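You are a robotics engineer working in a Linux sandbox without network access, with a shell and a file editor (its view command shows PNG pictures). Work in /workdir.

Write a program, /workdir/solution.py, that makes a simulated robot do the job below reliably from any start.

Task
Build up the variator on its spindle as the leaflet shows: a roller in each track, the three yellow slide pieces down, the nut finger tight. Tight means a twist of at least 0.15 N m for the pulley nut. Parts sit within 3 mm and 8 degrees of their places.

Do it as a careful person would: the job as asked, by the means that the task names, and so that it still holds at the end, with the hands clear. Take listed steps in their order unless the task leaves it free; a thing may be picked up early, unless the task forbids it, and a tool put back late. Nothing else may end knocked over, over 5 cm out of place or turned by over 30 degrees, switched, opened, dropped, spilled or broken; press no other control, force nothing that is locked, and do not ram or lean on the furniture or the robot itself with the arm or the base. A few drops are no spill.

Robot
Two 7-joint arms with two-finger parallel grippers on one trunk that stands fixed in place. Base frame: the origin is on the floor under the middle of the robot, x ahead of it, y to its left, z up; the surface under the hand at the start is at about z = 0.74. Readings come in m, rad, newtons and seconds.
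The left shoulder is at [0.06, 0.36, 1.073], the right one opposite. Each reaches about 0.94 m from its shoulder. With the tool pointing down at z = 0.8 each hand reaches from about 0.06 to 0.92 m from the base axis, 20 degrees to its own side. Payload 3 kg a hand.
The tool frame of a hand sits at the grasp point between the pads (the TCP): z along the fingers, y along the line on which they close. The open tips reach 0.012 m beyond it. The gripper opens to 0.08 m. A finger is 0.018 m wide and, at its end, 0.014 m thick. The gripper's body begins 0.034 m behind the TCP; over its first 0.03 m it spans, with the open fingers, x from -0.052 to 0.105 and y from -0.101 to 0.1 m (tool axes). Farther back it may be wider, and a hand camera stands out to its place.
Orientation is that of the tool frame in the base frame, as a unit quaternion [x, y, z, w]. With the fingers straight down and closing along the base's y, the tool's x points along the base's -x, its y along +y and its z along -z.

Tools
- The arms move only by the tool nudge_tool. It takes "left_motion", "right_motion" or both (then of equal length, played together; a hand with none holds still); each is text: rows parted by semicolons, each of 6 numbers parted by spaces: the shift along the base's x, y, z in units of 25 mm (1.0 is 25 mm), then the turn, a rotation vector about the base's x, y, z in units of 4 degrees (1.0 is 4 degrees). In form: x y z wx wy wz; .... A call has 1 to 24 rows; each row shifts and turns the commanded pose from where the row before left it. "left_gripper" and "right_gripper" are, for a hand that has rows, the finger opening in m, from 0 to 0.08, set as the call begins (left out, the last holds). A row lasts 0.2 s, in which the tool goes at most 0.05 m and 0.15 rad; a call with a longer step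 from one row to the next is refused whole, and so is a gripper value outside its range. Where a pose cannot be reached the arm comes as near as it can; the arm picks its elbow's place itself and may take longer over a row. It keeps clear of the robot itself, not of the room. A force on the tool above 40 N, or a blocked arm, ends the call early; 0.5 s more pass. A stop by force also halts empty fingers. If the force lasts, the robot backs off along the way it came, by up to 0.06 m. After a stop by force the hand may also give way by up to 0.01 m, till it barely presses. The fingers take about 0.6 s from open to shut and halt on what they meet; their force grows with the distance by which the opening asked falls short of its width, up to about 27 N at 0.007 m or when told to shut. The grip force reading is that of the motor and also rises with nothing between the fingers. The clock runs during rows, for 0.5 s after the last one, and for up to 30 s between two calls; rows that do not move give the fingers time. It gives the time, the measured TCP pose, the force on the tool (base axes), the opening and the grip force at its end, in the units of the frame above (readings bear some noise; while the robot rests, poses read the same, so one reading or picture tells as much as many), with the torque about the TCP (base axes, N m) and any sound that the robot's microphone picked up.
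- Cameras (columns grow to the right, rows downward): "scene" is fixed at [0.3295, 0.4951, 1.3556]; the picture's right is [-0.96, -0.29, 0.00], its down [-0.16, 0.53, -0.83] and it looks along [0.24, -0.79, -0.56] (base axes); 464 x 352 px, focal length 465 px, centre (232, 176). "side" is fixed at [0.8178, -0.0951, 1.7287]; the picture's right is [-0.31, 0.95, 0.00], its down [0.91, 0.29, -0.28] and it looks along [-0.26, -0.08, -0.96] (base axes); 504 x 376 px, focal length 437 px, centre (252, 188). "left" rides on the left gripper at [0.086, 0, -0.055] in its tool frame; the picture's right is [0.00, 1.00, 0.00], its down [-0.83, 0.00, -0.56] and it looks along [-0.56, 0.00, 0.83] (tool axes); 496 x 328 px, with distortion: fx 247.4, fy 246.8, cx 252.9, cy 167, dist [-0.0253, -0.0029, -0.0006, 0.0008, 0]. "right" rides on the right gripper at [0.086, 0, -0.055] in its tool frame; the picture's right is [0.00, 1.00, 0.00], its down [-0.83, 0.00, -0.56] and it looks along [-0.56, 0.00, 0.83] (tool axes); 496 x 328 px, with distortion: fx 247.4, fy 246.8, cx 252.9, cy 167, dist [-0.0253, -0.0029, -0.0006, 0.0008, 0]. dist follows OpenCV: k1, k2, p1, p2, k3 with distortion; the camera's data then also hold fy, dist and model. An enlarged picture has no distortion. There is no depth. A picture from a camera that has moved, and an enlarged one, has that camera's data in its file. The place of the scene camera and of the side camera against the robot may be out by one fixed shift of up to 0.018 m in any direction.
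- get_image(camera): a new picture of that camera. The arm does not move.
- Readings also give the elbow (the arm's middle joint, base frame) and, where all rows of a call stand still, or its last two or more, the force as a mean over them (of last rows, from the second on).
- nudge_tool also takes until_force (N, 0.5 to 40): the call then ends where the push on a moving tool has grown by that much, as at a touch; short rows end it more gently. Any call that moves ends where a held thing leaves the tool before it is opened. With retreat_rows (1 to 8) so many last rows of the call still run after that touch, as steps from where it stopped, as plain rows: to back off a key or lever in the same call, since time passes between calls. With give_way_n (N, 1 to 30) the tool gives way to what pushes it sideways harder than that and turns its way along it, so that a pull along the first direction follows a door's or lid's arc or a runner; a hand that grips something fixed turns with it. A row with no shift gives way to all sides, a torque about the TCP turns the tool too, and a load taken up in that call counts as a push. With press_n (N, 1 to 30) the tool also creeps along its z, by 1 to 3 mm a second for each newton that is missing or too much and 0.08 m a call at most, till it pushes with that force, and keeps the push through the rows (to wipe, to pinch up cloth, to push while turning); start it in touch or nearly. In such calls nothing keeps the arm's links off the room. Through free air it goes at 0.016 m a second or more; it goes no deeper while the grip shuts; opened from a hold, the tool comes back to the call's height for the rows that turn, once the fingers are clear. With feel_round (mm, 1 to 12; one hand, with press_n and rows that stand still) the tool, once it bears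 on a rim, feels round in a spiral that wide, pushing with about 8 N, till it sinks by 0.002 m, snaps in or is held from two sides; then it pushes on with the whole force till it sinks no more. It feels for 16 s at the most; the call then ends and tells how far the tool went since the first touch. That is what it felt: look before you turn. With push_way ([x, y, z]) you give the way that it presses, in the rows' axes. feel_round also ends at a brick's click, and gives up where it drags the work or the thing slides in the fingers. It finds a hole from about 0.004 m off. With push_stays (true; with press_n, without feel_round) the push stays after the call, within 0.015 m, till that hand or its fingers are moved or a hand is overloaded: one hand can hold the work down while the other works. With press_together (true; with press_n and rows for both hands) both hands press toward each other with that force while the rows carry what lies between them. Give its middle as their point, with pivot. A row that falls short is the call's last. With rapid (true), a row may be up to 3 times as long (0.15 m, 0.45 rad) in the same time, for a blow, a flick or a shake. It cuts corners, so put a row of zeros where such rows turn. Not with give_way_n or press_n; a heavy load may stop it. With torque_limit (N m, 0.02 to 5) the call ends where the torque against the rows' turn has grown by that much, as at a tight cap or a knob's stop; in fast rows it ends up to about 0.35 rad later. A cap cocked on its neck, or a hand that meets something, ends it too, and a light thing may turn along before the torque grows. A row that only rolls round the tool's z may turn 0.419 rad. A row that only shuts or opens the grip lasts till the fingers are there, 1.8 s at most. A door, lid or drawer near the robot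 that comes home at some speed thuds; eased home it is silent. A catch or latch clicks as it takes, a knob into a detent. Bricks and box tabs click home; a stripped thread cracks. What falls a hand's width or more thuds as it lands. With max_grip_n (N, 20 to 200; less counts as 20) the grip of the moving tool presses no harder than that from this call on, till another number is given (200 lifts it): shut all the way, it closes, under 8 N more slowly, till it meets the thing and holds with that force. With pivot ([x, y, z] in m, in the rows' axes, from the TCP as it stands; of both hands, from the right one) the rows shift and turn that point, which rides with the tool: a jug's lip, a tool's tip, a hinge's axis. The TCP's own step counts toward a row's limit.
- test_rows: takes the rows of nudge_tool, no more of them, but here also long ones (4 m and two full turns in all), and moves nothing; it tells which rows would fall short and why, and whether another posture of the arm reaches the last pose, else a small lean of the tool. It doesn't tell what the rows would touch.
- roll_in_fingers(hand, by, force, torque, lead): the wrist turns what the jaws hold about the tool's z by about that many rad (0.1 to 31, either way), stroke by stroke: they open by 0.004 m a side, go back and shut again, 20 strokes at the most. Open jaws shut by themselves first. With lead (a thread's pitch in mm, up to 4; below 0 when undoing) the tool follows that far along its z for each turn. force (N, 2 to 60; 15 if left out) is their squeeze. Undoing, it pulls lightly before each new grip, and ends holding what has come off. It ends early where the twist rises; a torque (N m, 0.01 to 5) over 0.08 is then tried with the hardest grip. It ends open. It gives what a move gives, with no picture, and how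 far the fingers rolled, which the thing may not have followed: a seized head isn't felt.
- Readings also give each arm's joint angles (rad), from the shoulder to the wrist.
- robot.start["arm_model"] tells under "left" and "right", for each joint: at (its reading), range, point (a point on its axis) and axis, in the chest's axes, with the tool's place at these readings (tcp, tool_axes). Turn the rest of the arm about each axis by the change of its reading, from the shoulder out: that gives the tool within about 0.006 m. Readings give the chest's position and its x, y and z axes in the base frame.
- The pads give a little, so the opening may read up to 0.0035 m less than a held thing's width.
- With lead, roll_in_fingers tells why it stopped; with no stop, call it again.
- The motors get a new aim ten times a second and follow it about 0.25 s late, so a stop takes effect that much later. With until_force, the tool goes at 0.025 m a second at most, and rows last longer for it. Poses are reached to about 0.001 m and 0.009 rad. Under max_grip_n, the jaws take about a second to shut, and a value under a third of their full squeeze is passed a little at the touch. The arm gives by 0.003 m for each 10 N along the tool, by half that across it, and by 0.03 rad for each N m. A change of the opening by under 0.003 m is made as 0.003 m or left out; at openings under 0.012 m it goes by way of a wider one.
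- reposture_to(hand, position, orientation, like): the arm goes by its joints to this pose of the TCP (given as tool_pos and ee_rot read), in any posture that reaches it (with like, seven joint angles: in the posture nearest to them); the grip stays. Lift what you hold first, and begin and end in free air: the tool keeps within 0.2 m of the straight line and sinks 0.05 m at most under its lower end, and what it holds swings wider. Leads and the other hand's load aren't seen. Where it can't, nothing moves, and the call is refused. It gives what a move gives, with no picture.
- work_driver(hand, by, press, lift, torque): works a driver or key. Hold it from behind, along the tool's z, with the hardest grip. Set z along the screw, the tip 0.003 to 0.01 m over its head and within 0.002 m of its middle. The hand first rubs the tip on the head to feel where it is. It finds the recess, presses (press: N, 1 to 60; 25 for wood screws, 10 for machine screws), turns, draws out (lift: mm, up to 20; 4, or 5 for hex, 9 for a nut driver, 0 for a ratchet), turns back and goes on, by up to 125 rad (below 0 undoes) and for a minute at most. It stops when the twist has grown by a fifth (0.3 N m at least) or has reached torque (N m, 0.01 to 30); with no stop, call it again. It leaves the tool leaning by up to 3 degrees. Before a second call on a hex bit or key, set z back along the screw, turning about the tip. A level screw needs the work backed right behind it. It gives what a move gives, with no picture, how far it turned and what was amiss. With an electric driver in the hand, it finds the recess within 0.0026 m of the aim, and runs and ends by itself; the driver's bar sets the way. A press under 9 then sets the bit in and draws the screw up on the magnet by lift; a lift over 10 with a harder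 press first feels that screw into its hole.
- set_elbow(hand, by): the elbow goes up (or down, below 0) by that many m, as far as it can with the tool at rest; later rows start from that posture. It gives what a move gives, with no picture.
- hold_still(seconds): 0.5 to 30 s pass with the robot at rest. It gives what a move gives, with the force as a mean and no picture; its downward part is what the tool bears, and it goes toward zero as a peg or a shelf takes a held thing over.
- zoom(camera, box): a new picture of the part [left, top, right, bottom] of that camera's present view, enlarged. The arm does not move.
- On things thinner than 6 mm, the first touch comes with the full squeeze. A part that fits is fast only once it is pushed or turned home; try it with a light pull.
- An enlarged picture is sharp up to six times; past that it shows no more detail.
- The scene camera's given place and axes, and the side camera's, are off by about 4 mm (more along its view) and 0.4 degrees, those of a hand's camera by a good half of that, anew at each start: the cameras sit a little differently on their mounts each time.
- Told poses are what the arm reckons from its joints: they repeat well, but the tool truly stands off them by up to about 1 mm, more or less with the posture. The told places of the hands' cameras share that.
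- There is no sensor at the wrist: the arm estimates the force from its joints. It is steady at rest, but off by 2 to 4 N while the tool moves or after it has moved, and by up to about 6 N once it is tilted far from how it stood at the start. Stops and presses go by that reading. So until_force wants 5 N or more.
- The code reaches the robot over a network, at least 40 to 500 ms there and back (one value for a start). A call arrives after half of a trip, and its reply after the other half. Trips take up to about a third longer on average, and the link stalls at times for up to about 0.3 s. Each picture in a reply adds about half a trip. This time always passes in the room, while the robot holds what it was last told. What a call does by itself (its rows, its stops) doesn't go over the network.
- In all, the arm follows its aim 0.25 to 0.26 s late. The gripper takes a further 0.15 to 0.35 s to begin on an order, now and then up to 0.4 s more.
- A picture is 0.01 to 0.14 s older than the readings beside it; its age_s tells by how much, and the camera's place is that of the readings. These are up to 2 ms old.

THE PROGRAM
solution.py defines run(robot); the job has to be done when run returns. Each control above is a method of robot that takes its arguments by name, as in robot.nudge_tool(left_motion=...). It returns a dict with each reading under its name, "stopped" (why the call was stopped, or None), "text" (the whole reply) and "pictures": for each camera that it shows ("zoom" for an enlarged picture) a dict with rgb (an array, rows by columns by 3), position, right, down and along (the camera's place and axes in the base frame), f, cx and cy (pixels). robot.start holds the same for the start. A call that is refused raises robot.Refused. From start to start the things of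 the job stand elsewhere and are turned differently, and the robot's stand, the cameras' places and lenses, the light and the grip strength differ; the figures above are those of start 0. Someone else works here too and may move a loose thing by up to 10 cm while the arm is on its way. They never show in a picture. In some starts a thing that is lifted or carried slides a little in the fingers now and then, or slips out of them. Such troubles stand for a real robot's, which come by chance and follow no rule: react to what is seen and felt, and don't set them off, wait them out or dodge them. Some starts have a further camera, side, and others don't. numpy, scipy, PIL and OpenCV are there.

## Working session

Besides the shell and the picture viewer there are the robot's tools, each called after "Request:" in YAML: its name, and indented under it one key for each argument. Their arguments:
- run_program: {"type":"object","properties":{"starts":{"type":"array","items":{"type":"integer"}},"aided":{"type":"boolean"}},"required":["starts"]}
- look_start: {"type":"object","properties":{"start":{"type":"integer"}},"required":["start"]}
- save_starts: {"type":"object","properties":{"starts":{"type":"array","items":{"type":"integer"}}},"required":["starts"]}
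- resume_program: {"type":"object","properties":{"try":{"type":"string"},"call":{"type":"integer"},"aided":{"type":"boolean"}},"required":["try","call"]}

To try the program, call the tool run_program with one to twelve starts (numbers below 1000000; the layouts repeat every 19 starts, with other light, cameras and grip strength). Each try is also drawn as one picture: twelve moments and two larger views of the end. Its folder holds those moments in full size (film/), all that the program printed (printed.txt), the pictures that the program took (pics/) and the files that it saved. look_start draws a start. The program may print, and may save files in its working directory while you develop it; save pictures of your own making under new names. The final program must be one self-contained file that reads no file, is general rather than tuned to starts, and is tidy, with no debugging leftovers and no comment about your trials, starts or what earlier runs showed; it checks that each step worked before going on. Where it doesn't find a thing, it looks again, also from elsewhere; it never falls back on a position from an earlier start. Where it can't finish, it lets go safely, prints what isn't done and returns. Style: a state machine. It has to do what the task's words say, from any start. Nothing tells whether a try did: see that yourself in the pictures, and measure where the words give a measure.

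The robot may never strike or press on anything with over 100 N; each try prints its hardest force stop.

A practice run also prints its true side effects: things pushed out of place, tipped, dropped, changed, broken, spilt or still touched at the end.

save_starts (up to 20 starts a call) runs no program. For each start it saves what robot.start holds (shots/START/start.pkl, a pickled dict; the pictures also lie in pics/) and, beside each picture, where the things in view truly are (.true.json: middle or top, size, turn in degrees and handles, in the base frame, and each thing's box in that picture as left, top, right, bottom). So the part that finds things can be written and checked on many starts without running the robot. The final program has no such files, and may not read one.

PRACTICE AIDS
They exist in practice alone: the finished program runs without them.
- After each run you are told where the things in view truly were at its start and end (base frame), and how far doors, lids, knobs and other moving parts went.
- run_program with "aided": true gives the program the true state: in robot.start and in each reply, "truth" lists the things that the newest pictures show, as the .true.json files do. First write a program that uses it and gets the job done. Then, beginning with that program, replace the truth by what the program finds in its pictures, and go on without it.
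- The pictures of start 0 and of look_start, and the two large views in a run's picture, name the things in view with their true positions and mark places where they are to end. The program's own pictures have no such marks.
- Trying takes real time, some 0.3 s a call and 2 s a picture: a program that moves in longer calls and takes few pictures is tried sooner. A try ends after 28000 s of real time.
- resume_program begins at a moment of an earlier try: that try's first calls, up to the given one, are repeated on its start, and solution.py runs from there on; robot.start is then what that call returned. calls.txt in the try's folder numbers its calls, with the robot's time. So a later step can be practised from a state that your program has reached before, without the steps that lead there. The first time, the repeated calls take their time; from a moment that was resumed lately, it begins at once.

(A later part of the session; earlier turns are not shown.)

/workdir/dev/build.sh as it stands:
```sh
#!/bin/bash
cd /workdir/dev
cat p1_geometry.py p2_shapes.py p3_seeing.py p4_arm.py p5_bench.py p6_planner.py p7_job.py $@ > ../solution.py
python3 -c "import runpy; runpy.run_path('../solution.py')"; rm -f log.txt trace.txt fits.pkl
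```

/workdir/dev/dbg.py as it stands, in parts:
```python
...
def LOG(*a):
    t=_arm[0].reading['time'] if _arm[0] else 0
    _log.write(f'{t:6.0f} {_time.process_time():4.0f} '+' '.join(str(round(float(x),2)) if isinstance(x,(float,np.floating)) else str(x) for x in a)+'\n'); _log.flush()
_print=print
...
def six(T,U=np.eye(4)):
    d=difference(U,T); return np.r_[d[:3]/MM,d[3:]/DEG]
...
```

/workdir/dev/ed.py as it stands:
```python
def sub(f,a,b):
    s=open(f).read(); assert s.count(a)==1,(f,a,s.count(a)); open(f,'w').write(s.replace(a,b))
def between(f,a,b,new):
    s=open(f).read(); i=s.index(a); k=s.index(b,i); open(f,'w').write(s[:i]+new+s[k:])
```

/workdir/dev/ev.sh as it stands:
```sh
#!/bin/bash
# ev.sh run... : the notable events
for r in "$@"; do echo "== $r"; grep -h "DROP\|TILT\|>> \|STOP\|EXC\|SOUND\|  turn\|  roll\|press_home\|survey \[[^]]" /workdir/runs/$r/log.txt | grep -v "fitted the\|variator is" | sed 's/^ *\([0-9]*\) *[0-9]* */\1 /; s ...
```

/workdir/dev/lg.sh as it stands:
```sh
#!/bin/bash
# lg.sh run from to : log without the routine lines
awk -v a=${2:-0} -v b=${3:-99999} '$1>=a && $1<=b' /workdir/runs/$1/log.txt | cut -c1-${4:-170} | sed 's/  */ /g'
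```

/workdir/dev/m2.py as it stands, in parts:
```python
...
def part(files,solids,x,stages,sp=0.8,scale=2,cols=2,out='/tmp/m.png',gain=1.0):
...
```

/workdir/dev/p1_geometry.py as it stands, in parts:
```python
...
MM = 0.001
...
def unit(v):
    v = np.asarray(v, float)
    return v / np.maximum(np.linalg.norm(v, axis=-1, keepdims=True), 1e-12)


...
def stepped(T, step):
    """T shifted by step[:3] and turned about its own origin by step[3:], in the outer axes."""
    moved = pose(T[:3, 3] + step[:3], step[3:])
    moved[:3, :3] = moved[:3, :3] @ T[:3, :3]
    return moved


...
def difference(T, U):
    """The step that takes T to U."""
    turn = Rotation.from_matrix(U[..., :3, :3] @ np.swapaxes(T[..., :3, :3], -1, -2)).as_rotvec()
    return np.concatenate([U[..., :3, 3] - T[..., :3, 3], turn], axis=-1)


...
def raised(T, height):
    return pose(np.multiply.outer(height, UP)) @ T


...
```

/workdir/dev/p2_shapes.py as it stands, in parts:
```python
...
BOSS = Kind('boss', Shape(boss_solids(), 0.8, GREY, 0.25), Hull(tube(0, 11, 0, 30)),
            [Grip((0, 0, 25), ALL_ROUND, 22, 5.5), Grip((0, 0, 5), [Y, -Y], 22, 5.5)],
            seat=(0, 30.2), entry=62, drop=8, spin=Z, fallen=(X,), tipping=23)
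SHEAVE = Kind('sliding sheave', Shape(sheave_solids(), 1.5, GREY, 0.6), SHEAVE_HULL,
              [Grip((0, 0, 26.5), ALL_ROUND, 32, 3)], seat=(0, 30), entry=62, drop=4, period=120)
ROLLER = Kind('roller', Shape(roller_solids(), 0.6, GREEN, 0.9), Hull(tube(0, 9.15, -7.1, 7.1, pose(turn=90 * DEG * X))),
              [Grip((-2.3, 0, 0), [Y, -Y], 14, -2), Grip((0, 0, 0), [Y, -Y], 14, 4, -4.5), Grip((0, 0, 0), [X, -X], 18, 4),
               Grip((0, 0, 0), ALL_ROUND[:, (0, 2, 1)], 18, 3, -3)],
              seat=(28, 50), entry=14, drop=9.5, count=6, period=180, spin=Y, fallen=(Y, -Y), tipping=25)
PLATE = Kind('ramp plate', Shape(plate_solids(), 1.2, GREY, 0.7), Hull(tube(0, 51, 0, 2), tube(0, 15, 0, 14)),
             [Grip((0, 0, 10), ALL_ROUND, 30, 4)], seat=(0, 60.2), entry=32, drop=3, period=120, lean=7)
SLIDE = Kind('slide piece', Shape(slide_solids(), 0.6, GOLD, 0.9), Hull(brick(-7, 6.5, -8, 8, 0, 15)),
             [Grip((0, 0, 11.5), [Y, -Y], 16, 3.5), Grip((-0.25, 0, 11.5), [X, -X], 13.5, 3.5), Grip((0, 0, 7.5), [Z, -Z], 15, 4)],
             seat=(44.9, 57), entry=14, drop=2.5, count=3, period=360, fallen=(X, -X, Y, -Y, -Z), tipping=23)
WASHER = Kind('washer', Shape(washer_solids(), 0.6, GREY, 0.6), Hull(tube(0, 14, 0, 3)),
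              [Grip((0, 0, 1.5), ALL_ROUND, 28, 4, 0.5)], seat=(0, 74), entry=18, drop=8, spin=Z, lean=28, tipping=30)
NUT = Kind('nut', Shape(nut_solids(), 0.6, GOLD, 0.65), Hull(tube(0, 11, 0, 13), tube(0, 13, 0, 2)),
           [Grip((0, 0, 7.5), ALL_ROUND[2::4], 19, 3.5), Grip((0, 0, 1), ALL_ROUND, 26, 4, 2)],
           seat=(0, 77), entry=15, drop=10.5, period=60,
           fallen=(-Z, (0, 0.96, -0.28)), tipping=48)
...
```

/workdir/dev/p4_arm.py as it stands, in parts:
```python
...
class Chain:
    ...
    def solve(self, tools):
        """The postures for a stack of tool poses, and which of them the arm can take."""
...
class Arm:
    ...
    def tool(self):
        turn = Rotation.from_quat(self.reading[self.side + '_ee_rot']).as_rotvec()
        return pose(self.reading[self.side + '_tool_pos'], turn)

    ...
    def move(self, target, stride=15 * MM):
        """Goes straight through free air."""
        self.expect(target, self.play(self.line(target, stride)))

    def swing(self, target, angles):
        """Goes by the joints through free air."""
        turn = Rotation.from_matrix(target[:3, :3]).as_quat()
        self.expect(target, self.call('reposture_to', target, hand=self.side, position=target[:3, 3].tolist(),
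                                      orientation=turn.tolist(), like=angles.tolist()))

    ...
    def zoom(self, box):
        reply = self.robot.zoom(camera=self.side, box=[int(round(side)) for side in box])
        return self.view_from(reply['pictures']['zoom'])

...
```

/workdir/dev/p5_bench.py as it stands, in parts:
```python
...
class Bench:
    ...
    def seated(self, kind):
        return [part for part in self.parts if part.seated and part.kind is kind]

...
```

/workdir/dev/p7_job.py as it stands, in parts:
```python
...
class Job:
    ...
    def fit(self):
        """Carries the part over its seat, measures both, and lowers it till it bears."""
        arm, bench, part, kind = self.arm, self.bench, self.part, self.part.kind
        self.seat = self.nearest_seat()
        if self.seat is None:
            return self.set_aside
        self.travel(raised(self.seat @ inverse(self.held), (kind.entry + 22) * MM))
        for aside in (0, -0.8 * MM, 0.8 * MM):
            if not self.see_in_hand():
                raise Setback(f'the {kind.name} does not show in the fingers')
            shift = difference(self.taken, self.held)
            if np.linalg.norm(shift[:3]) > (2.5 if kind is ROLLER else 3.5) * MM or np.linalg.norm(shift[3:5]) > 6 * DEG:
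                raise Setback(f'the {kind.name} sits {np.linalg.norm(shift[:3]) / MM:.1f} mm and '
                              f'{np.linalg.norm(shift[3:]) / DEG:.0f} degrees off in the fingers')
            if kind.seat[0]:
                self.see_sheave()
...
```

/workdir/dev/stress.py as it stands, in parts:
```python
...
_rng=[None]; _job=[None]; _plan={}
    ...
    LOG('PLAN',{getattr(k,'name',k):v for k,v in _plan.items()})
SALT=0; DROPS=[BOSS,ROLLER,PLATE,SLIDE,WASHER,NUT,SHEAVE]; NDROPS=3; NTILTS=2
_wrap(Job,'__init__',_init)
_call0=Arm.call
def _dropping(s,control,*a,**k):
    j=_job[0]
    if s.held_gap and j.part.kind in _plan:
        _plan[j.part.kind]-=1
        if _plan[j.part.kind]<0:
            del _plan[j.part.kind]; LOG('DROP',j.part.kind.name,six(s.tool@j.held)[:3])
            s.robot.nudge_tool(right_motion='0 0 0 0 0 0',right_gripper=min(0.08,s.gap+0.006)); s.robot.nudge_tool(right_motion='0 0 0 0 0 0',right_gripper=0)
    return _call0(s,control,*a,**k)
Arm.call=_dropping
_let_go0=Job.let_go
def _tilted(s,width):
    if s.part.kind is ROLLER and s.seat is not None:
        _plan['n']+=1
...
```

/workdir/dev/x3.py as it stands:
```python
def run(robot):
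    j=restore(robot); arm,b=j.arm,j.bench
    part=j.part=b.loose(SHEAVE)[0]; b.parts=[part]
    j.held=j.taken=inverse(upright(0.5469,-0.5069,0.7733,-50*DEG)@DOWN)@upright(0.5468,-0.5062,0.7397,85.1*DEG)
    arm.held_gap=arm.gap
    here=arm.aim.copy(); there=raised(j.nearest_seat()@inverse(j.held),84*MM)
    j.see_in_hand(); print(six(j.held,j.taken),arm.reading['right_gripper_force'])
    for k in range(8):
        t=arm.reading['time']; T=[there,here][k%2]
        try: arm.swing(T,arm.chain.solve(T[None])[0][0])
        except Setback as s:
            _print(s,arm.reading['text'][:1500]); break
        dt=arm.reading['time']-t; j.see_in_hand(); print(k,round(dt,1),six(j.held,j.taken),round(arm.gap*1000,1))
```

Request:
resume_program:
  try: "032_start15"
  call: 115

```text
start 15: the program ran to its end; ended at 167 s after 3 calls; force stops 0; side effects: none; picture: runs/033_start15/film.png
truly, at the start (base frame, m): pulley boss middle [0.403, -0.539, 0.755], turned -23.0 degrees; sliding sheave middle [0.547, -0.506, 0.76], turned -65.0 degrees; roller weight middle [0.301, -0.25, 0.749], turned -46.0 degrees; roller weight middle [0.39, -0.134, 0.749], turned 91.0 degrees; roller weight middle [0.627, -0.194, 0.749], turned -7.0 degrees; roller weight middle [0.66, -0.157, 0.749], turned -114.0 degrees; roller weight middle [0.391, -0.192, 0.749], turned 115.0 degrees; roller weight middle [0.312, -0.084, 0.749], turned 137.0 degrees; ramp plate middle [0.391, -0.411, 0.757], turned -10.0 degrees; slide piece middle [0.65, -0.262, 0.748], turned 166.0 degrees; slide piece middle [0.374, -0.296, 0.748], turned 96.0 degrees; slide piece middle [0.552, -0.196, 0.748], turned -3.0 degrees; pulley washer middle [0.603, -0.272, 0.751], turned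 -118.0 degrees; pulley nut middle [0.503, -0.395, 0.747], turned 4.0 degrees; steel plate middle [0.34, 0.017, 0.751], turned -90.0 degrees; steel plate middle [0.465, 0.017, 0.751], turned -90.0 degrees
truly, at the end (base frame, m): pulley boss middle [0.483, -0.285, 0.785], turned 97.0 degrees; sliding sheave middle [0.569, -0.4, 0.761], turned 12.0 degrees; roller weight middle [0.301, -0.25, 0.749], turned -46.0 degrees; roller weight middle [0.39, -0.134, 0.749], turned 91.0 degrees; roller weight middle [0.627, -0.194, 0.749], turned -7.0 degrees; roller weight middle [0.66, -0.157, 0.749], turned -114.0 degrees; roller weight middle [0.391, -0.192, 0.749], turned 115.0 degrees; roller weight middle [0.312, -0.084, 0.749], turned 137.0 degrees; ramp plate middle [0.391, -0.411, 0.757], turned -10.0 degrees; slide piece middle [0.65, -0.262, 0.748], turned 166.0 degrees; slide piece middle [0.373, -0.076, 0.748], turned 165.0 degrees; slide piece middle [0.552, -0.196, 0.748], turned -3.0 degrees; pulley washer middle [0.603, -0.272, 0.751], turned -118.0 degrees; pulley nut middle [0.502, -0.397, 0.747], turned 1.0 degrees; friction plate middle [0.341, 0.243, 0.752], turned -90.0 degrees; leaflet middle [0.811, -0.214, 0.873], turned -92.0 degrees
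[ 0.  -0.4 -0.1  0.1  0.3  0.3] 28.6
the part left the fingers time: 167.1
left_tool_pos: [0.2982, 0.2804, 1.0596]
left_ee_rot: [0.001, 1.0, 0.001, 0.0]
left_force: [-1.8, 0.4, 1.6]
left_ft_torque: [-0.02, -0.14, 0.0]
left_finger_gap: 0.0801
left_gripper_force: 0.0
left_joint angles: [0.597, -1.045, -0.25, 2.902, -0.227, 1.281, 0.536]
left_elbow: [-0.1221, 0.5083, 1.3009]
right_tool_pos: [0.5244, -0.364, 0.8566]
right_ee_rot: [-0.044, 0.999, 0.012, 0.002]
right_force: [-1.5, -1.0, -1.4]
right_ft_torque: [0.17, -0.26, 0.04]
right_finger_gap: 0.0
right_gripper_force: 22.6
right_joint angles: [0.035, 0.168, -0.044, 2.519, 0.07, 0.456, -0.159]
right_elbow: [0.1939, -0.359, 1.3711]
chest position: [-0.0013, 0.0007, 1.073]
chest axes: [[1.0, 0.0, 0.0012], [0.0, 1.0, -0.0006], [-0.0012, 0.0006, 1.0]]
stopped (right hand): the held thing left the tool; the commanded pose is now the measured one
```

```bash
cd /workdir/dev; python3 - <<'EOF'
import sys; sys.path.insert(0,'.')
from ed import *
sub('x3.py',"try: arm.swing(T,arm.chain.solve(T[None])[0][0])","try: arm.swing(T,arm.chain.solve(T[None])[0][0]) if k>=2 else arm.move(T,8*MM)")
sub('x3.py',"_print(s,arm.reading['text'][:1500])","_print(k,s,six(arm.tool)[:3],arm.reading['time'])")
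EOF
python3 rs.py 032_start15 first.pkl x3.py
```

```text
(no output)
```

Request:
resume_program:
  try: "032_start15"
  call: 115

```text
start 15: the program ran to its end; ended at 203 s after 20 calls; force stops 0; side effects: va sheave is still touched; picture: runs/034_start15/film.png
truly, at the start (base frame, m): pulley boss middle [0.403, -0.539, 0.755], turned -23.0 degrees; sliding sheave middle [0.547, -0.506, 0.76], turned -65.0 degrees; roller weight middle [0.301, -0.25, 0.749], turned -46.0 degrees; roller weight middle [0.39, -0.134, 0.749], turned 91.0 degrees; roller weight middle [0.627, -0.194, 0.749], turned -7.0 degrees; roller weight middle [0.66, -0.157, 0.749], turned -114.0 degrees; roller weight middle [0.391, -0.192, 0.749], turned 115.0 degrees; roller weight middle [0.312, -0.084, 0.749], turned 137.0 degrees; ramp plate middle [0.391, -0.411, 0.757], turned -10.0 degrees; slide piece middle [0.65, -0.262, 0.748], turned 166.0 degrees; slide piece middle [0.374, -0.296, 0.748], turned 96.0 degrees; slide piece middle [0.552, -0.196, 0.748], turned -3.0 degrees; pulley washer middle [0.603, -0.272, 0.751], turned -118.0 degrees; pulley nut middle [0.503, -0.395, 0.747], turned 4.0 degrees; steel plate middle [0.34, 0.017, 0.751], turned -90.0 degrees; steel plate middle [0.465, 0.017, 0.751], turned -90.0 degrees
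truly, at the end (base frame, m): pulley boss middle [0.483, -0.285, 0.785], turned 97.0 degrees; sliding sheave middle [0.547, -0.506, 0.79], turned -65.0 degrees; roller weight middle [0.301, -0.25, 0.749], turned -46.0 degrees; roller weight middle [0.39, -0.134, 0.749], turned 91.0 degrees; roller weight middle [0.627, -0.194, 0.749], turned -7.0 degrees; roller weight middle [0.66, -0.157, 0.749], turned -114.0 degrees; roller weight middle [0.391, -0.192, 0.749], turned 115.0 degrees; roller weight middle [0.312, -0.084, 0.749], turned 137.0 degrees; ramp plate middle [0.391, -0.411, 0.757], turned -10.0 degrees; slide piece middle [0.65, -0.262, 0.748], turned 166.0 degrees; slide piece middle [0.373, -0.076, 0.748], turned 165.0 degrees; slide piece middle [0.552, -0.196, 0.748], turned -3.0 degrees; pulley washer middle [0.603, -0.272, 0.751], turned -118.0 degrees; pulley nut middle [0.503, -0.395, 0.747], turned 4.0 degrees; friction plate middle [0.341, 0.243, 0.752], turned -90.0 degrees; lifter plate middle [0.338, 0.354, 0.753], turned -90.0 degrees
[ 0.  -0.4 -0.1  0.1  0.3  0.3] 28.6
0 8.9 [ 0.  -0.4 -0.1  0.1  0.3  0.3] 30.8
1 8.9 [ 0.  -0.4 -0.1  0.1  0.3  0.3] 30.8
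2 3.5 [ 0.  -0.4 -0.1  0.1  0.3  0.3] 30.8
3 3.8 [ 0.  -0.4 -0.1  0.1  0.3  0.3] 30.8
4 3.5 [ 0.  -0.4 -0.1  0.1  0.3  0.3] 30.8
5 3.5 [ 0.  -0.4 -0.1  0.1  0.3  0.3] 30.8
6 3.5 [ 0.  -0.4 -0.1  0.1  0.3  0.3] 30.8
7 3.6 [ 0.  -0.4 -0.1  0.1  0.3  0.3] 30.8
```

```bash
cd /workdir/dev; cat > /tmp/e.py <<'EOF'
import sys; sys.path.insert(0,'.')
from ed import *
sub('p7_job.py',"for aside in (0, -0.8 * MM, 0.8 * MM):","for aside in np.array([0, 0.8, -0.8]) * (MM if kind is SLIDE else -MM):")
sub('p2_shapes.py',"seat=(0, 30), entry=62, drop=4, period=120)","seat=(0, 30), entry=62, drop=4, period=120, lean=14)")
between('stress.py',"def _dropping(","Arm.call=_dropping",'''def _dropping(s,control,*a,**k):
    j=_job[0]
    if s.held_gap and j.part.kind in _plan and control=='reposture_to':
        g=_rng[0]; kind=j.part.kind; del _plan[kind]; T=a[0]; d=difference(s.aim,T); n=np.linalg.norm(d[:3])
        f=g.uniform(0.3,0.9) if kind in (SHEAVE,PLATE,BOSS) else max(0.1,1-g.uniform(0.03,0.09)/n)
        mid=stepped(s.aim,d*f); mid[2,3]=max(mid[2,3],T[2,3]-5*MM) if kind not in (SHEAVE,PLATE,BOSS) else mid[2,3]
        s.move(raised(s.aim,mid[2,3]-s.aim[2,3])); s.move(mid)
        LOG('DROP',kind.name,six(s.tool@j.held,j.bench.fixture)[:3]); v=unit(d[:3]*(1,1,0))*0.25
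        s.robot.nudge_tool(right_motion=';'.join([f'{v[0]} {v[1]} 0 0 0 0']*4),right_gripper=min(0.08,s.gap+0.008)); s.robot.nudge_tool(right_motion='0 0 0 0 0 0',right_gripper=0)
        return _call0(s,'hold_still',seconds=0.5)
    return _call0(s,control,*a,**k)
''')
sub('stress.py',"DROPS=[BOSS,ROLLER,PLATE,SLIDE,WASHER,NUT,SHEAVE]; NDROPS=3; NTILTS=2","DROPS=[BOSS,ROLLER,PLATE,SLIDE,WASHER,NUT,SHEAVE]; NDROPS=4; NTILTS=0")
sub('stress.py',"if s.held_gap and j.part.kind in _plan and control=='reposture_to':","""if s.held_gap and j.part.kind in _plan and control=='reposture_to' and j.grasp.direct and j.seat is not None and len(j.bench.seated(j.part.kind))>=(_plan[j.part.kind] if j.part.kind is ROLLER else _plan[j.part.kind]%3 if j.part.kind is SLIDE else 0):""")
EOF
python3 /tmp/e.py; ./build.sh dbg.py stress.py
```

```text
(no output)
```

Request:
run_program:
  starts: [0,1,2,4,5,7]
  aided: true

```text
start 0: the program ran to its end; ended at 228 s after 198 calls; force stops 0; side effects: va boss on the floor; picture: runs/035_start0/film.png
truly, at the start (base frame, m): pulley boss middle [0.536, -0.164, 0.755], turned -128.0 degrees; sliding sheave middle [0.694, -0.342, 0.76], turned -125.0 degrees; roller weight middle [0.762, -0.122, 0.749], turned -148.0 degrees; roller weight middle [0.757, -0.016, 0.749], turned -145.0 degrees; roller weight middle [0.832, 0.016, 0.749], turned 113.0 degrees; roller weight middle [0.509, -0.063, 0.749], turned -89.0 degrees; roller weight middle [0.488, 0.022, 0.749], turned 47.0 degrees; roller weight middle [0.712, -0.143, 0.749], turned -82.0 degrees; ramp plate middle [0.512, -0.415, 0.753], turned 12.0 degrees; slide piece middle [0.561, -0.083, 0.748], turned 138.0 degrees; slide piece middle [0.447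, -0.186, 0.748], turned -133.0 degrees; slide piece middle [0.54, 0.039, 0.748], turned 37.0 degrees; pulley washer middle [0.771, -0.163, 0.747], turned -85.0 degrees; pulley nut middle [0.549, -0.223, 0.747], turned -29.0 degrees; steel plate middle [0.49, 0.117, 0.751], turned -90.0 degrees; release bearing middle [0.49, 0.227, 0.745], turned -90.0 degrees
truly, at the end (base frame, m): pulley boss middle [0.285, -0.113, 0.011], turned 120.0 degrees; sliding sheave middle [0.694, -0.342, 0.76], turned -125.0 degrees; roller weight middle [0.762, -0.122, 0.749], turned -148.0 degrees; roller weight middle [0.757, -0.016, 0.749], turned -145.0 degrees; roller weight middle [0.832, 0.016, 0.749], turned 113.0 degrees; roller weight middle [0.509, -0.063, 0.749], turned -89.0 degrees; roller weight middle [0.488, 0.022, 0.749], turned 47.0 degrees; roller weight middle [0.712, -0.143, 0.749], turned -82.0 degrees; ramp plate middle [0.512, -0.415, 0.753], turned 12.0 degrees; slide piece middle [0.561, -0.083, 0.748], turned 138.0 degrees; slide piece middle [0.447, -0.186, 0.748], turned -133.0 degrees; slide piece middle [0.54, 0.039, 0.748], turned 37.0 degrees; pulley washer middle [0.771, -0.163, 0.747], turned -85.0 degrees; pulley nut middle [0.549, -0.223, 0.747], turned -29.0 degrees; leaflet middle [0.904, -0.232, 0.873], turned -90.0 degrees; steel plate middle [0.615, 0.117, 0.751], turned -90.0 degrees
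not fitted: boss, sliding sheave, roller, ramp plate, slide piece, washer, nut

start 1: the program ran to its end; ended at 1540 s after 1140 calls; force stops 1, the hardest at 40 N; side effects: none; picture: runs/035_start1/film.png
truly, at the start (base frame, m): pulley boss middle [0.56, -0.129, 0.755], turned 164.0 degrees; sliding sheave middle [0.736, -0.396, 0.76], turned 99.0 degrees; roller weight middle [0.549, -0.3, 0.749], turned 146.0 degrees; roller weight middle [0.856, -0.445, 0.749], turned 58.0 degrees; roller weight middle [0.865, -0.221, 0.749], turned 33.0 degrees; roller weight middle [0.619, -0.183, 0.749], turned -141.0 degrees; roller weight middle [0.55, -0.224, 0.749], turned 158.0 degrees; roller weight middle [0.834, -0.173, 0.749], turned 100.0 degrees; ramp plate middle [0.551, -0.407, 0.757], turned -122.0 degrees; slide piece middle [0.616, -0.297, 0.748], turned 12.0 degrees; slide piece middle [0.738, -0.29, 0.748], turned -52.0 degrees; slide piece middle [0.603, -0.218, 0.748], turned 167.0 degrees; pulley washer middle [0.765, -0.155, 0.741], turned -71.0 degrees; pulley nut middle [0.854, -0.321, 0.747], turned -42.0 degrees; steel plate middle [0.54, 0.067, 0.751], turned -90.0 degrees; release bearing middle [0.54, 0.177, 0.745], turned -90.0 degrees
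truly, at the end (base frame, m): pulley boss middle [0.683, -0.235, 0.785], turned -157.0 degrees; sliding sheave middle [0.682, -0.235, 0.79], turned 145.0 degrees; roller weight middle [0.68, -0.262, 0.79], turned 85.0 degrees; roller weight middle [0.661, -0.217, 0.792], turned 145.0 degrees; roller weight middle [0.707, -0.223, 0.79], turned 25.0 degrees; roller weight middle [0.649, -0.232, 0.797], turned -107.0 degrees; roller weight middle [0.705, -0.251, 0.79], turned 145.0 degrees; roller weight middle [0.685, -0.207, 0.79], turned 84.0 degrees; ramp plate middle [0.551, -0.407, 0.757], turned -122.0 degrees; slide piece middle [0.616, -0.297, 0.748], turned 12.0 degrees; slide piece middle [0.738, -0.29, 0.748], turned -52.0 degrees; slide piece middle [0.599, -0.228, 0.748], turned 140.0 degrees; pulley washer middle [0.765, -0.155, 0.741], turned -71.0 degrees; pulley nut middle [0.854, -0.321, 0.747], turned -42.0 degrees; steel plate middle [0.665, 0.067, 0.751], turned -90.0 degrees; leaflet middle [1.006, -0.29, 0.873], turned -91.0 degrees
not fitted: roller, ramp plate, slide piece, washer, nut

start 2: the program ran to its end; ended at 1455 s after 941 calls; force stops 0; side effects: none; picture: runs/035_start2/film.png
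truly, at the start (base frame, m): pulley boss middle [0.536, -0.338, 0.755], turned 43.0 degrees; sliding sheave middle [0.642, -0.411, 0.76], turned 102.0 degrees; roller weight middle [0.364, -0.213, 0.749], turned 152.0 degrees; roller weight middle [0.657, -0.172, 0.749], turned -58.0 degrees; roller weight middle [0.365, -0.28, 0.749], turned -120.0 degrees; roller weight middle [0.422, -0.186, 0.749], turned -159.0 degrees; roller weight middle [0.403, -0.271, 0.749], turned 157.0 degrees; roller weight middle [0.409, -0.23, 0.749], turned 129.0 degrees; ramp plate middle [0.383, -0.451, 0.754], turned -118.0 degrees; slide piece middle [0.439, -0.092, 0.748], turned -114.0 degrees; slide piece middle [0.658, -0.098, 0.748], turned -63.0 degrees; slide piece middle [0.337, -0.087, 0.748], turned 161.0 degrees; pulley washer middle [0.688, -0.276, 0.741], turned -85.0 degrees; pulley nut middle [0.51, -0.424, 0.747], turned 31.0 degrees; steel plate middle [0.515, 0.067, 0.751], turned -90.0 degrees; steel plate middle [0.39, 0.067, 0.751], turned -90.0 degrees
truly, at the end (base frame, m): pulley boss middle [0.533, -0.235, 0.785], turned 90.0 degrees; sliding sheave middle [0.533, -0.234, 0.79], turned 156.0 degrees; roller weight middle [0.558, -0.245, 0.79], turned 156.0 degrees; roller weight middle [0.657, -0.172, 0.749], turned -58.0 degrees; roller weight middle [0.365, -0.28, 0.749], turned -120.0 degrees; roller weight middle [0.535, -0.262, 0.793], turned -174.0 degrees; roller weight middle [0.403, -0.271, 0.749], turned 157.0 degrees; roller weight middle [0.409, -0.23, 0.749], turned 129.0 degrees; ramp plate middle [0.383, -0.451, 0.754], turned -118.0 degrees; slide piece middle [0.439, -0.092, 0.748], turned -114.0 degrees; slide piece middle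 [0.658, -0.098, 0.748], turned -63.0 degrees; slide piece middle [0.337, -0.087, 0.748], turned 161.0 degrees; pulley washer middle [0.688, -0.276, 0.741], turned -85.0 degrees; pulley nut middle [0.51, -0.424, 0.747], turned 31.0 degrees; friction plate middle [0.391, 0.293, 0.752], turned -90.0 degrees; leaflet middle [0.834, -0.189, 0.873], turned -88.0 degrees
not fitted: roller, ramp plate, slide piece, washer, nut

start 4: the program ran to its end; ended at 322 s after 222 calls; force stops 0; side effects: va boss on the floor; picture: runs/035_start4/film.png
truly, at the start (base frame, m): pulley boss middle [0.398, -0.084, 0.755], turned -124.0 degrees; sliding sheave middle [0.539, -0.445, 0.76], turned 90.0 degrees; roller weight middle [0.609, -0.238, 0.749], turned 148.0 degrees; roller weight middle [0.443, -0.242, 0.749], turned -39.0 degrees; roller weight middle [0.699, -0.335, 0.749], turned 165.0 degrees; roller weight middle [0.349, -0.309, 0.749], turned 30.0 degrees; roller weight middle [0.344, -0.355, 0.749], turned 175.0 degrees; roller weight middle [0.413, -0.205, 0.749], turned 172.0 degrees; ramp plate middle [0.38, -0.503, 0.753], turned -86.0 degrees; slide piece middle [0.376, -0.247, 0.748], turned 142.0 degrees; slide piece middle [0.686, -0.25, 0.748], turned 50.0 degrees; slide piece middle [0.524, -0.197, 0.748], turned 10.0 degrees; pulley washer middle [0.63, -0.407, 0.741], turned -111.0 degrees; pulley nut middle [0.629, -0.316, 0.747], turned 115.0 degrees; steel plate middle [0.515, 0.017, 0.751], turned -90.0 degrees; steel plate middle [0.64, 0.017, 0.751], turned -90.0 degrees
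truly, at the end (base frame, m): pulley boss middle [0.348, -0.124, 0.015], turned -97.0 degrees; sliding sheave middle [0.539, -0.445, 0.76], turned 90.0 degrees; roller weight middle [0.609, -0.238, 0.749], turned 148.0 degrees; roller weight middle [0.443, -0.242, 0.749], turned -39.0 degrees; roller weight middle [0.699, -0.335, 0.749], turned 165.0 degrees; roller weight middle [0.349, -0.309, 0.749], turned 30.0 degrees; roller weight middle [0.344, -0.355, 0.749], turned 175.0 degrees; roller weight middle [0.086, -0.144, 0.055], turned -22.0 degrees; ramp plate middle [0.38, -0.503, 0.753], turned -86.0 degrees; slide piece middle [0.376, -0.247, 0.748], turned 142.0 degrees; slide piece middle [0.686, -0.25, 0.748], turned 50.0 degrees; slide piece middle [0.524, -0.197, 0.748], turned 10.0 degrees; pulley washer middle [0.63, -0.407, 0.741], turned -111.0 degrees; pulley nut middle [0.629, -0.316, 0.747], turned 115.0 degrees; leaflet middle [0.851, -0.347, 0.873], turned -82.0 degrees; steel plate middle [0.515, 0.017, 0.751], turned -90.0 degrees
not fitted: boss, sliding sheave, roller, ramp plate, slide piece, washer, nut

start 5: the program ran to its end; ended at 2016 s after 1491 calls; force stops 1, the hardest at 40 N; side effects: none; picture: runs/035_start5/film.png
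truly, at the start (base frame, m): pulley boss middle [0.516, -0.055, 0.755], turned 163.0 degrees; sliding sheave middle [0.65, -0.43, 0.76], turned -14.0 degrees; roller weight middle [0.561, 0.03, 0.749], turned 122.0 degrees; roller weight middle [0.703, -0.302, 0.749], turned -23.0 degrees; roller weight middle [0.751, -0.089, 0.749], turned -7.0 degrees; roller weight middle [0.696, -0.117, 0.749], turned -151.0 degrees; roller weight middle [0.554, -0.069, 0.749], turned 101.0 degrees; roller weight middle [0.776, -0.126, 0.749], turned -55.0 degrees; ramp plate middle [0.494, -0.211, 0.747], turned -157.0 degrees; slide piece middle [0.785, -0.292, 0.748], turned 24.0 degrees; slide piece middle [0.644, -0.086, 0.748], turned -169.0 degrees; slide piece middle [0.428, -0.112, 0.748], turned -154.0 degrees; pulley washer middle [0.764, -0.193, 0.741], turned -107.0 degrees; pulley nut middle [0.741, -0.257, 0.747], turned -118.0 degrees; steel plate middle [0.615, 0.117, 0.751], turned -90.0 degrees; clutch bolt middle [0.628, 0.223, 0.755], turned -90.0 degrees
truly, at the end (base frame, m): pulley boss middle [0.633, -0.185, 0.785], turned 157.0 degrees; sliding sheave middle [0.633, -0.185, 0.79], turned 22.0 degrees; roller weight middle [0.636, -0.157, 0.79], turned 82.0 degrees; roller weight middle [0.629, -0.213, 0.79], turned -98.0 degrees; roller weight middle [0.607, -0.196, 0.79], turned -158.0 degrees; roller weight middle [0.611, -0.168, 0.79], turned 143.0 degrees; roller weight middle [0.658, -0.174, 0.79], turned -158.0 degrees; ramp plate middle [0.633, -0.185, 0.807], turned 142.0 degrees; slide piece middle [0.66, -0.15, 0.804], turned 52.0 degrees; slide piece middle [0.65, -0.226, 0.804], turned -67.0 degrees; slide piece middle [0.589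, -0.179, 0.804], turned 173.0 degrees; pulley washer middle [0.672, -0.188, 0.804], turned -60.0 degrees; pulley nut middle [0.741, -0.257, 0.747], turned -118.0 degrees; leaflet middle [0.932, -0.115, 0.873], turned -87.0 degrees; steel plate middle [0.615, 0.117, 0.751], turned -90.0 degrees; release bearing middle [0.49, 0.227, 0.745], turned -90.0 degrees
not fitted: washer, nut

start 7: the program ran to its end; ended at 1175 s after 819 calls; force stops 0; side effects: none; picture: runs/035_start7/film.png
truly, at the start (base frame, m): pulley boss middle [0.41, -0.23, 0.755], turned -143.0 degrees; sliding sheave middle [0.661, -0.434, 0.76], turned 134.0 degrees; roller weight middle [0.709, -0.187, 0.749], turned -87.0 degrees; roller weight middle [0.584, -0.122, 0.749], turned 71.0 degrees; roller weight middle [0.563, -0.201, 0.749], turned -31.0 degrees; roller weight middle [0.481, -0.175, 0.749], turned -109.0 degrees; roller weight middle [0.473, -0.12, 0.749], turned 83.0 degrees; roller weight middle [0.702, -0.113, 0.749], turned 110.0 degrees; ramp plate middle [0.474, -0.481, 0.756], turned -177.0 degrees; slide piece middle [0.667, -0.212, 0.748], turned 126.0 degrees; slide piece middle [0.665, -0.278, 0.748], turned 10.0 degrees; slide piece middle [0.473, -0.249, 0.748], turned -2.0 degrees; pulley washer middle [0.703, -0.256, 0.748], turned -91.0 degrees; pulley nut middle [0.397, -0.166, 0.747], turned -76.0 degrees; steel plate middle [0.565, 0.017, 0.751], turned -90.0 degrees; steel plate middle [0.44, 0.017, 0.751], turned -90.0 degrees
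truly, at the end (base frame, m): pulley boss middle [0.583, -0.285, 0.785], turned 22.0 degrees; sliding sheave middle [0.583, -0.285, 0.79], turned 139.0 degrees; roller weight middle [0.587, -0.257, 0.792], turned -111.0 degrees; roller weight middle [0.578, -0.312, 0.79], turned -101.0 degrees; roller weight middle [0.556, -0.294, 0.79], turned -161.0 degrees; roller weight middle [0.61, -0.276, 0.79], turned -161.0 degrees; roller weight middle [0.604, -0.303, 0.79], turned 139.0 degrees; roller weight middle [0.562, -0.266, 0.79], turned 139.0 degrees; ramp plate middle [0.544, -0.39, 0.747], turned 154.0 degrees; slide piece middle [0.539, -0.277, 0.789], turned 169.0 degrees; slide piece middle [0.612, -0.252, 0.789], turned 47.0 degrees; slide piece middle [0.597, -0.327, 0.789], turned -69.0 degrees; pulley washer middle [0.724, -0.345, 0.741], turned -149.0 degrees; pulley nut middle [0.397, -0.166, 0.747], turned -76.0 degrees; friction plate middle [0.441, 0.243, 0.752], turned -90.0 degrees; leaflet middle [0.892, -0.275, 0.873], turned -88.0 degrees
not fitted: slide piece, washer, nut
```

```bash
cd /workdir/dev; ./ev.sh 035_start{7,5,2,1} | cut -c1-2300
```

```text
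== 035_start7
66 approach: boss is not where it was|125 set boss aside|141 DROP boss [-49.8 49.4 91.6]|144 fit: part left fingers|198 survey ['boss']|228 set boss aside|281 set washer aside|553 DROP ramp plate [-33.9 -62.8 110.8]|557 fit: part left fingers|593 check: slide piece does not sit right|595 choose press_home |610 check: slide piece does not sit right|613 choose press_home |622 check: slide piece does not sit right|625 choose press_home |635 check: slide piece does not sit right|637 choose press_home |647 check: slide piece does not sit right|675 set slide piece aside|707 check: slide piece does not sit right|710 choose press_home |721 check: slide piece does not sit right|724 choose press_home |734 check: slide piece does not sit right|737 choose press_home |747 check: slide piece does not sit right|781 choose press_home |810 check: slide piece does not sit right|846 choose press_home |871 check: slide piece does not sit right|903 choose press_home |932 check: slide piece does not sit right|1012 set slide piece aside|1039 check: slide piece does not sit right|1042 choose press_home |1051 check: slide piece does not sit right|1054 choose press_home |1063 check: slide piece does not sit right|1128 survey ['slide piece']|1128 choose press_home |1142 check: slide piece does not sit right|1145 choose press_home |1152 check: slide piece does not sit right|1155 choose press_home |1162 check: slide piece does not sit right|1165 choose press_home |1172 check: slide piece does not sit right|1175 not fitted: slide piece, washer, nut|
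== 035_start5
112 survey ['roller']|256 DROP roller [ 69.1 52.9 111. ]|260 fit: part left fingers|439 set roller aside|504 set roller aside|651 DROP slide piece [ 76.1 -20.7 88. ]|656 fit: part left fingers|719 set slide piece aside|773 STOP nudge_tool stopped in row 1 (right hand): force on tool passed its limit at 40 N |790 set slide piece aside|829 set slide piece aside|890 DROP washer [ 28.9 -2.6 124.5]|894 fit: part left fingers|928 take: fingers shut to 11.5 mm on washer|930 check: washer does not sit right|960 take: fingers shut to 11.8 mm on washer|1017 survey ['washer']|1025 approach: washer is not where it was|1080 survey ['washer']|1089 approach: washer is not where it was|1148 survey ['washer']|1157 approach: washer is not where it was|1211 survey ['washer']|1220 approach: washer is not where it was|1279 survey ['washer']|1289 approach: washer is not where it was|1347 survey ['washer']|1357 approach: washer is not where it was|1413 survey ['washer']|1422 approach: washer is not where it was|1479 survey ['washer']|1488 approach: washer is not where it was|1543 survey ['washer']|1552 approach: washer is not where it was|1609 survey ['washer']|1618 approach: washer is not where it was|1675 survey ['washer']|1684 approach: washer is not where it was|1741 survey ['washer']|1750 approach: washer is not where it was|1810 survey ['washer']|1820 approach: washer is not where it was|1874 survey ['washer']|1883 approach: washer is not where it was|1938 survey ['washer']|1947 approach: washer is not where it was|2002 survey ['washer']|2011 approach: washer is not where it was|2015 not fitted: washer, nut|
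== 035_start2
234 DROP roller [-44.8 31.9 130.1]|239 fit: part left fingers|274 choose press_home |295 check: roller does not sit right|329 choose press_home |354 check: roller does not sit right|424 survey ['roller']|424 choose press_home |440 check: roller does not sit right|475 choose press_home |496 check: roller does not sit right|530 choose press_home |552 check: roller does not sit right|587 choose press_home |608 check: roller does not sit right|641 choose press_home |663 check: roller does not sit right|696 choose press_home |720 check: roller does not sit right|754 choose press_home |776 check: roller does not sit right|810 choose press_home |831 check: roller does not sit right|865 choose press_home |887 check: roller does not sit right|920 choose press_home |942 check: roller does not sit right|976 choose press_home |998 check: roller does not sit right|1032 choose press_home |1054 check: roller does not sit right|1088 choose press_home |1111 check: roller does not sit right|1145 choose press_home |1167 check: roller does not sit right|1200 choose press_home |1224 check: roller does not sit right|1261 choose press_home |1283 check: roller does not sit right|1316 choose press_home |1338 check: roller does not sit right|1370 choose press_home |1392 check: roller does not sit right|1426 choose press_home |1449 check: roller does not sit right|1455 not fitted: roller, ramp plate, slide piece, washer, nut|
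== 035_start1
85 DROP boss [-80.1 69.6 64.5]|89 fit: part left fingers|93 approach: boss is not where it was|146 survey ['boss']|181 set boss aside|229 STOP nudge_tool stopped in row 1 (right hand): force on tool passed its limit at 40 N |242 set roller aside|338 DROP roller [-31.6 36.8 110.6]|341 fit: part left fingers|386 survey ['roller']|512 set roller aside|540 roller stopped 15.3 mm above its seat|547 roller stopped 15.5 mm above its seat|556 roller stopped 15.4 mm above its seat|558 fit: roller does not go down|570 set roller aside|593 roller stopped 15.2 mm above its seat|601 roller stopped 15.4 mm above its seat|608 roller stopped 15.1 mm above its seat|609 fit: roller does not go down|619 set roller aside|643 roller stopped 15.0 mm above its seat|652 roller stopped 14.9 mm above its seat|661 roller stopped 14.8 mm above its seat|663 fit: roller does not go down|674 set roller aside|700 roller stopped 15.3 mm above its seat|710 roller stopped 15.2 mm above its seat|717 roller stopped 15.3 mm above its seat|719 fit: roller does not go down|730 set roller aside|758 roller stopped 15.4 mm above its seat|766 roller stopped 15.4 mm above its seat|774 roller stopped 15.6 mm above its seat|775 fit: roller does not go down|786 set roller aside|810 roller stopped 15.9 mm above its seat|818 roller stopped 16.0 mm above its seat|825 roller stopped 16.0 mm above its seat|826 fit: roller does not go down|837 set roller aside|863 roller stopped 15.6 mm above its seat|871 roller stopped 15.8 mm above its seat|879 roller stopped 15.8 mm above its seat|881 fit: roller does not go down|891 set roller aside|914 roller stopped 15.7 mm above its seat|923 roller stopped 15.8 mm above its seat|930 roller stopped 15.8 mm above its seat|932 fit: roller does not go down|943 set roller aside|966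 roller stopped 15.7 mm above its seat|974 roller stopped 15.7 mm above its seat|982 roller stopped 15.7 mm above its seat|983 fit: roller does not go down|997 set roller aside|1021 roller stopped 15.3 mm above its seat|1030 roller stopped 15.0 mm above its seat|1038 roller stopped 14.8 mm above its seat|1040 fit: roller does not go down|1051 set roller aside|1074 roller stopped 15.3 mm above its seat|1083 roller stopped 15.3 mm above its seat|1092 roller stopped 15.3 mm above its seat|1093 fit: rolle
```

```bash
cd /workdir/dev; ./lg.sh 035_start7 553 566 150; echo; ./lg.sh 035_start5 890 962 170 | grep -v "looks"; ./lg.sh 035_start5 1017 1026 300| grep "survey\|choose\|washer"|tail -4; echo; t(){ awk -v a=$2 -v b=$3 '$1>=a && $1<=b' ../runs/$1/trace.txt | sed 's/  */ /g; s/ q \[[^]]*\]//' | cut -c1-200; echo; }; t 035_start5 768 777; t 035_start1 224 233; grep -h "  sits" ../runs/0{29,32}*/log.txt | sed 's/.*sits //; s/ \[.*//' | awk '{k=$1" "$(NF-1); s=$NF; if(!(k in mn)||s<mn[k])mn[k]=s; if(s>mx[k])mx[k]=s; n[k]++} END{for(k in n)print k,n[k],mn[k],mx[k]}' | sort
```

```text
 553 132 DROP ramp plate [-33.9 -62.8 110.8]
 557 132 >> fit: the part left the fingers
 559 134 sits ramp plate False 0.37 [ -1.5 -0.6 -0.9 0. -30.2]
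 559 134 choose check 
 559 135 sits ramp plate True 0.37 [-1.6 -0.6 -0.8 0.1 -1.2]
 559 135 >> fitted the ramp plate
 559 135 choose approach ('slide piece', 22, 'direct', [473.0, -250.0, 760.0], 'yaw', -2, 'lean', 0)
 565 136 looks slide piece 0.77 True
 565 136 approach take [ 473.5 -249.7 739.8 -0. 0. -2. ] True ('slide piece', 21, 'direct', [474.0, -250.0, 760.0], 'yaw', -2, 'lean', 0)

 890 141 DROP washer [ 28.9 -2.6 124.5]
 894 141 >> fit: the part left the fingers
 898 142 sits washer False 0.45 [-4.6 5.9 2.5 0.8 0. ]
 898 143 choose approach ('washer', 96, 'fetch', [623.0, -185.0, 826.0], 'yaw', 172, 'lean', 25)
 913 146 approach take [ 631.1 -186.3 815.5 -0.3 -0.4 0. ] False ('washer', 107, 'fetch', [630.0, -187.0, 828.0], 'yaw', 33, 'lean', 5)
 924 146 in hand True 0.5 [ 1.9 0.1 0.6 -0.4 2. 0. ]
 928 146 >> take: the fingers shut to 11.5 mm on the washer
 930 146 choose check 
 930 146 sits washer False 0.58 [-6.6 2.4 4. 0.1 -0.2]
 930 146 >> check: the washer does not sit right
 933 148 choose approach ('washer', 80, 'fetch', [628.0, -188.0, 828.0], 'yaw', -152, 'lean', 0)
 945 150 approach take [ 636.4 -191.1 816.9 -0.6 2.1 -0. ] False ('washer', 79, 'fetch', [637.0, -193.0, 827.0], 'yaw', 107, 'lean', 10)
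 956 150 in hand True 0.54 [ 0.9 0.8 1.2 2.1 -0.3 -0.4]
 960 150 >> take: the fingers shut to 11.8 mm on the washer
 1017 165 survey ['washer'] [('nut', 742, -257, 747, 32, 0, 0.69), ('washe', 527, 112, 747, 1, 34, 0.38)]
 1017 166 choose approach ('washer', 86, 'fetch', [523.0, 111.0, 758.0], 'yaw', 172, 'lean', 26)
 1025 166 looks washer 0.2 False
 1025 166 >> approach: the washer is not where it was

 771.1 r nudge tool [ 709.4 -204.1 760.8] yaw 161 aim-tool [ 0.3 0.3 0.1 -0.2 0.1 0.2] F [-0.6 -0.7 -0.6] gap 23.2 ['until_force'] 
 773.1 r nudge tool [ 709.5 -204.1 761.3] yaw 162 aim-tool [0. 0. 0. 0. 0. 0.] F [-0.7 0.2 0.2] gap 12.4 ['right_gripper'] stopped in row 1 (right hand): the force on the tool passed its limit at 40 N
 775.4 r nudge tool [ 717.6 -207.5 792.3] yaw 162 aim-tool [-0.5 0.9 -1.1 0. 0. 0. ] F [ 0.6 2. -0.8] gap 12.4 [] 

 227.2 r nudge tool [ 613.9 -232.9 760.1] yaw -7 aim-tool [-0.1 -0.3 -0. 0.1 0.1 -0.1] F [1.4 0.3 0.8] gap 25.9 ['until_force'] 
 228.7 r nudge tool [ 614. -232.7 760.2] yaw -7 aim-tool [0. 0. 0. 0. 0. 0.] F [ 0.8 -0.1 0.7] gap 16.9 ['right_gripper'] stopped in row 1 (right hand): the force on the tool passed its limit at 40 N 
 229.5 r nudge tool [ 613.1 -233. 761.2] yaw -7 aim-tool [-0.1 0.3 -0.3 0. 0. 0. ] F [0.6 0.1 0.8] gap 16.9 [] 
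 231.6 r nudge tool [ 613.1 -233.4 792.5] yaw -7 aim-tool [-0.1 0.7 -0.6 0. 0. 0. ] F [-0.4 0.6 -0.1] gap 16.9 [] 

boss False 1 0.3 0.3
boss True 12 0.7 0.8
nut False 15 0.0 0.77
nut True 63 0.62 0.75
ramp True 11 0.55 0.7
roller False 13 0.0 0.7
roller True 143 0.55 0.84
slide False 2 0.0 0.83
slide True 33 0.79 0.9
sliding False 3 0.13 0.14
sliding True 12 0.55 0.62
washer True 11 0.7 0.83
```

```bash
cd /workdir/dev; python3 - <<'EOF'
import cv2,glob,numpy as np
ims=[]
for r in ('035_start1','035_start2','035_start5'):
    f=sorted(glob.glob(f'/workdir/runs/{r}/pics/*zoom.png'),key=lambda f:int(f.split('/')[-1].split('_')[0]))[-1]; ims.append(cv2.imread(f))
cv2.imwrite('/tmp/m.png',np.hstack([cv2.resize(i,(496,328)) for i in ims]))
EOF
grep -h "  sits" ../runs/0{26,27,35}*/log.txt | grep True | sed 's/.*sits //; s/ \[.*//' | awk '{k=$1; s=$NF; if(!(k in mn)||s<mn[k])mn[k]=s; n[k]++} END{for(k in n)printf "%s %d %s; ",k,n[k],mn[k]}'; ./lg.sh 035_start1 341 387 130 | grep -v "looks [^r]" | tr '\n' '|' | cut -c1-1200; grep " 227\.[0-9] s" ../runs/035_start1/calls.txt; grep " 771\.[0-9] s" ../runs/035_start5/calls.txt
```

```text
ramp 13 0.37; boss 12 0.72; nut 14 0.65; washer 4 0.66; roller 94 0.59; sliding 12 0.55; slide 28 0.74;  341 85 >> fit: the part left the fingers| 344 85 sits roller False 0.0 [1.1 1.1 6.6 3.3 1.8]| 347 92 looks ramp plate 0.66 False| 347 93 looks roller 0.0 False| 347 93 looks roller 0.39 False| 347 94 looks roller 0.57 True| 365 101 looks roller 0.53 True| 365 101 looks roller 0.53 True| 365 102 looks roller 0.57 True| 386 104 survey ['roller'] [('ramp ', 551, -407, 757, 28, 1, 0.66), ('rolle', 651, -234, 795, 90, 12, 0.39), ('rolle', 549, -30| 386 104 choose approach ('roller', 5, 'direct', [862.0, -224.0, 763.0], 'yaw', 32, 'lean', 10)|
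180 227.2 s nudge_tool
181 227.4 s zoom
469 771.1 s nudge_tool
470 771.5 s zoom
```

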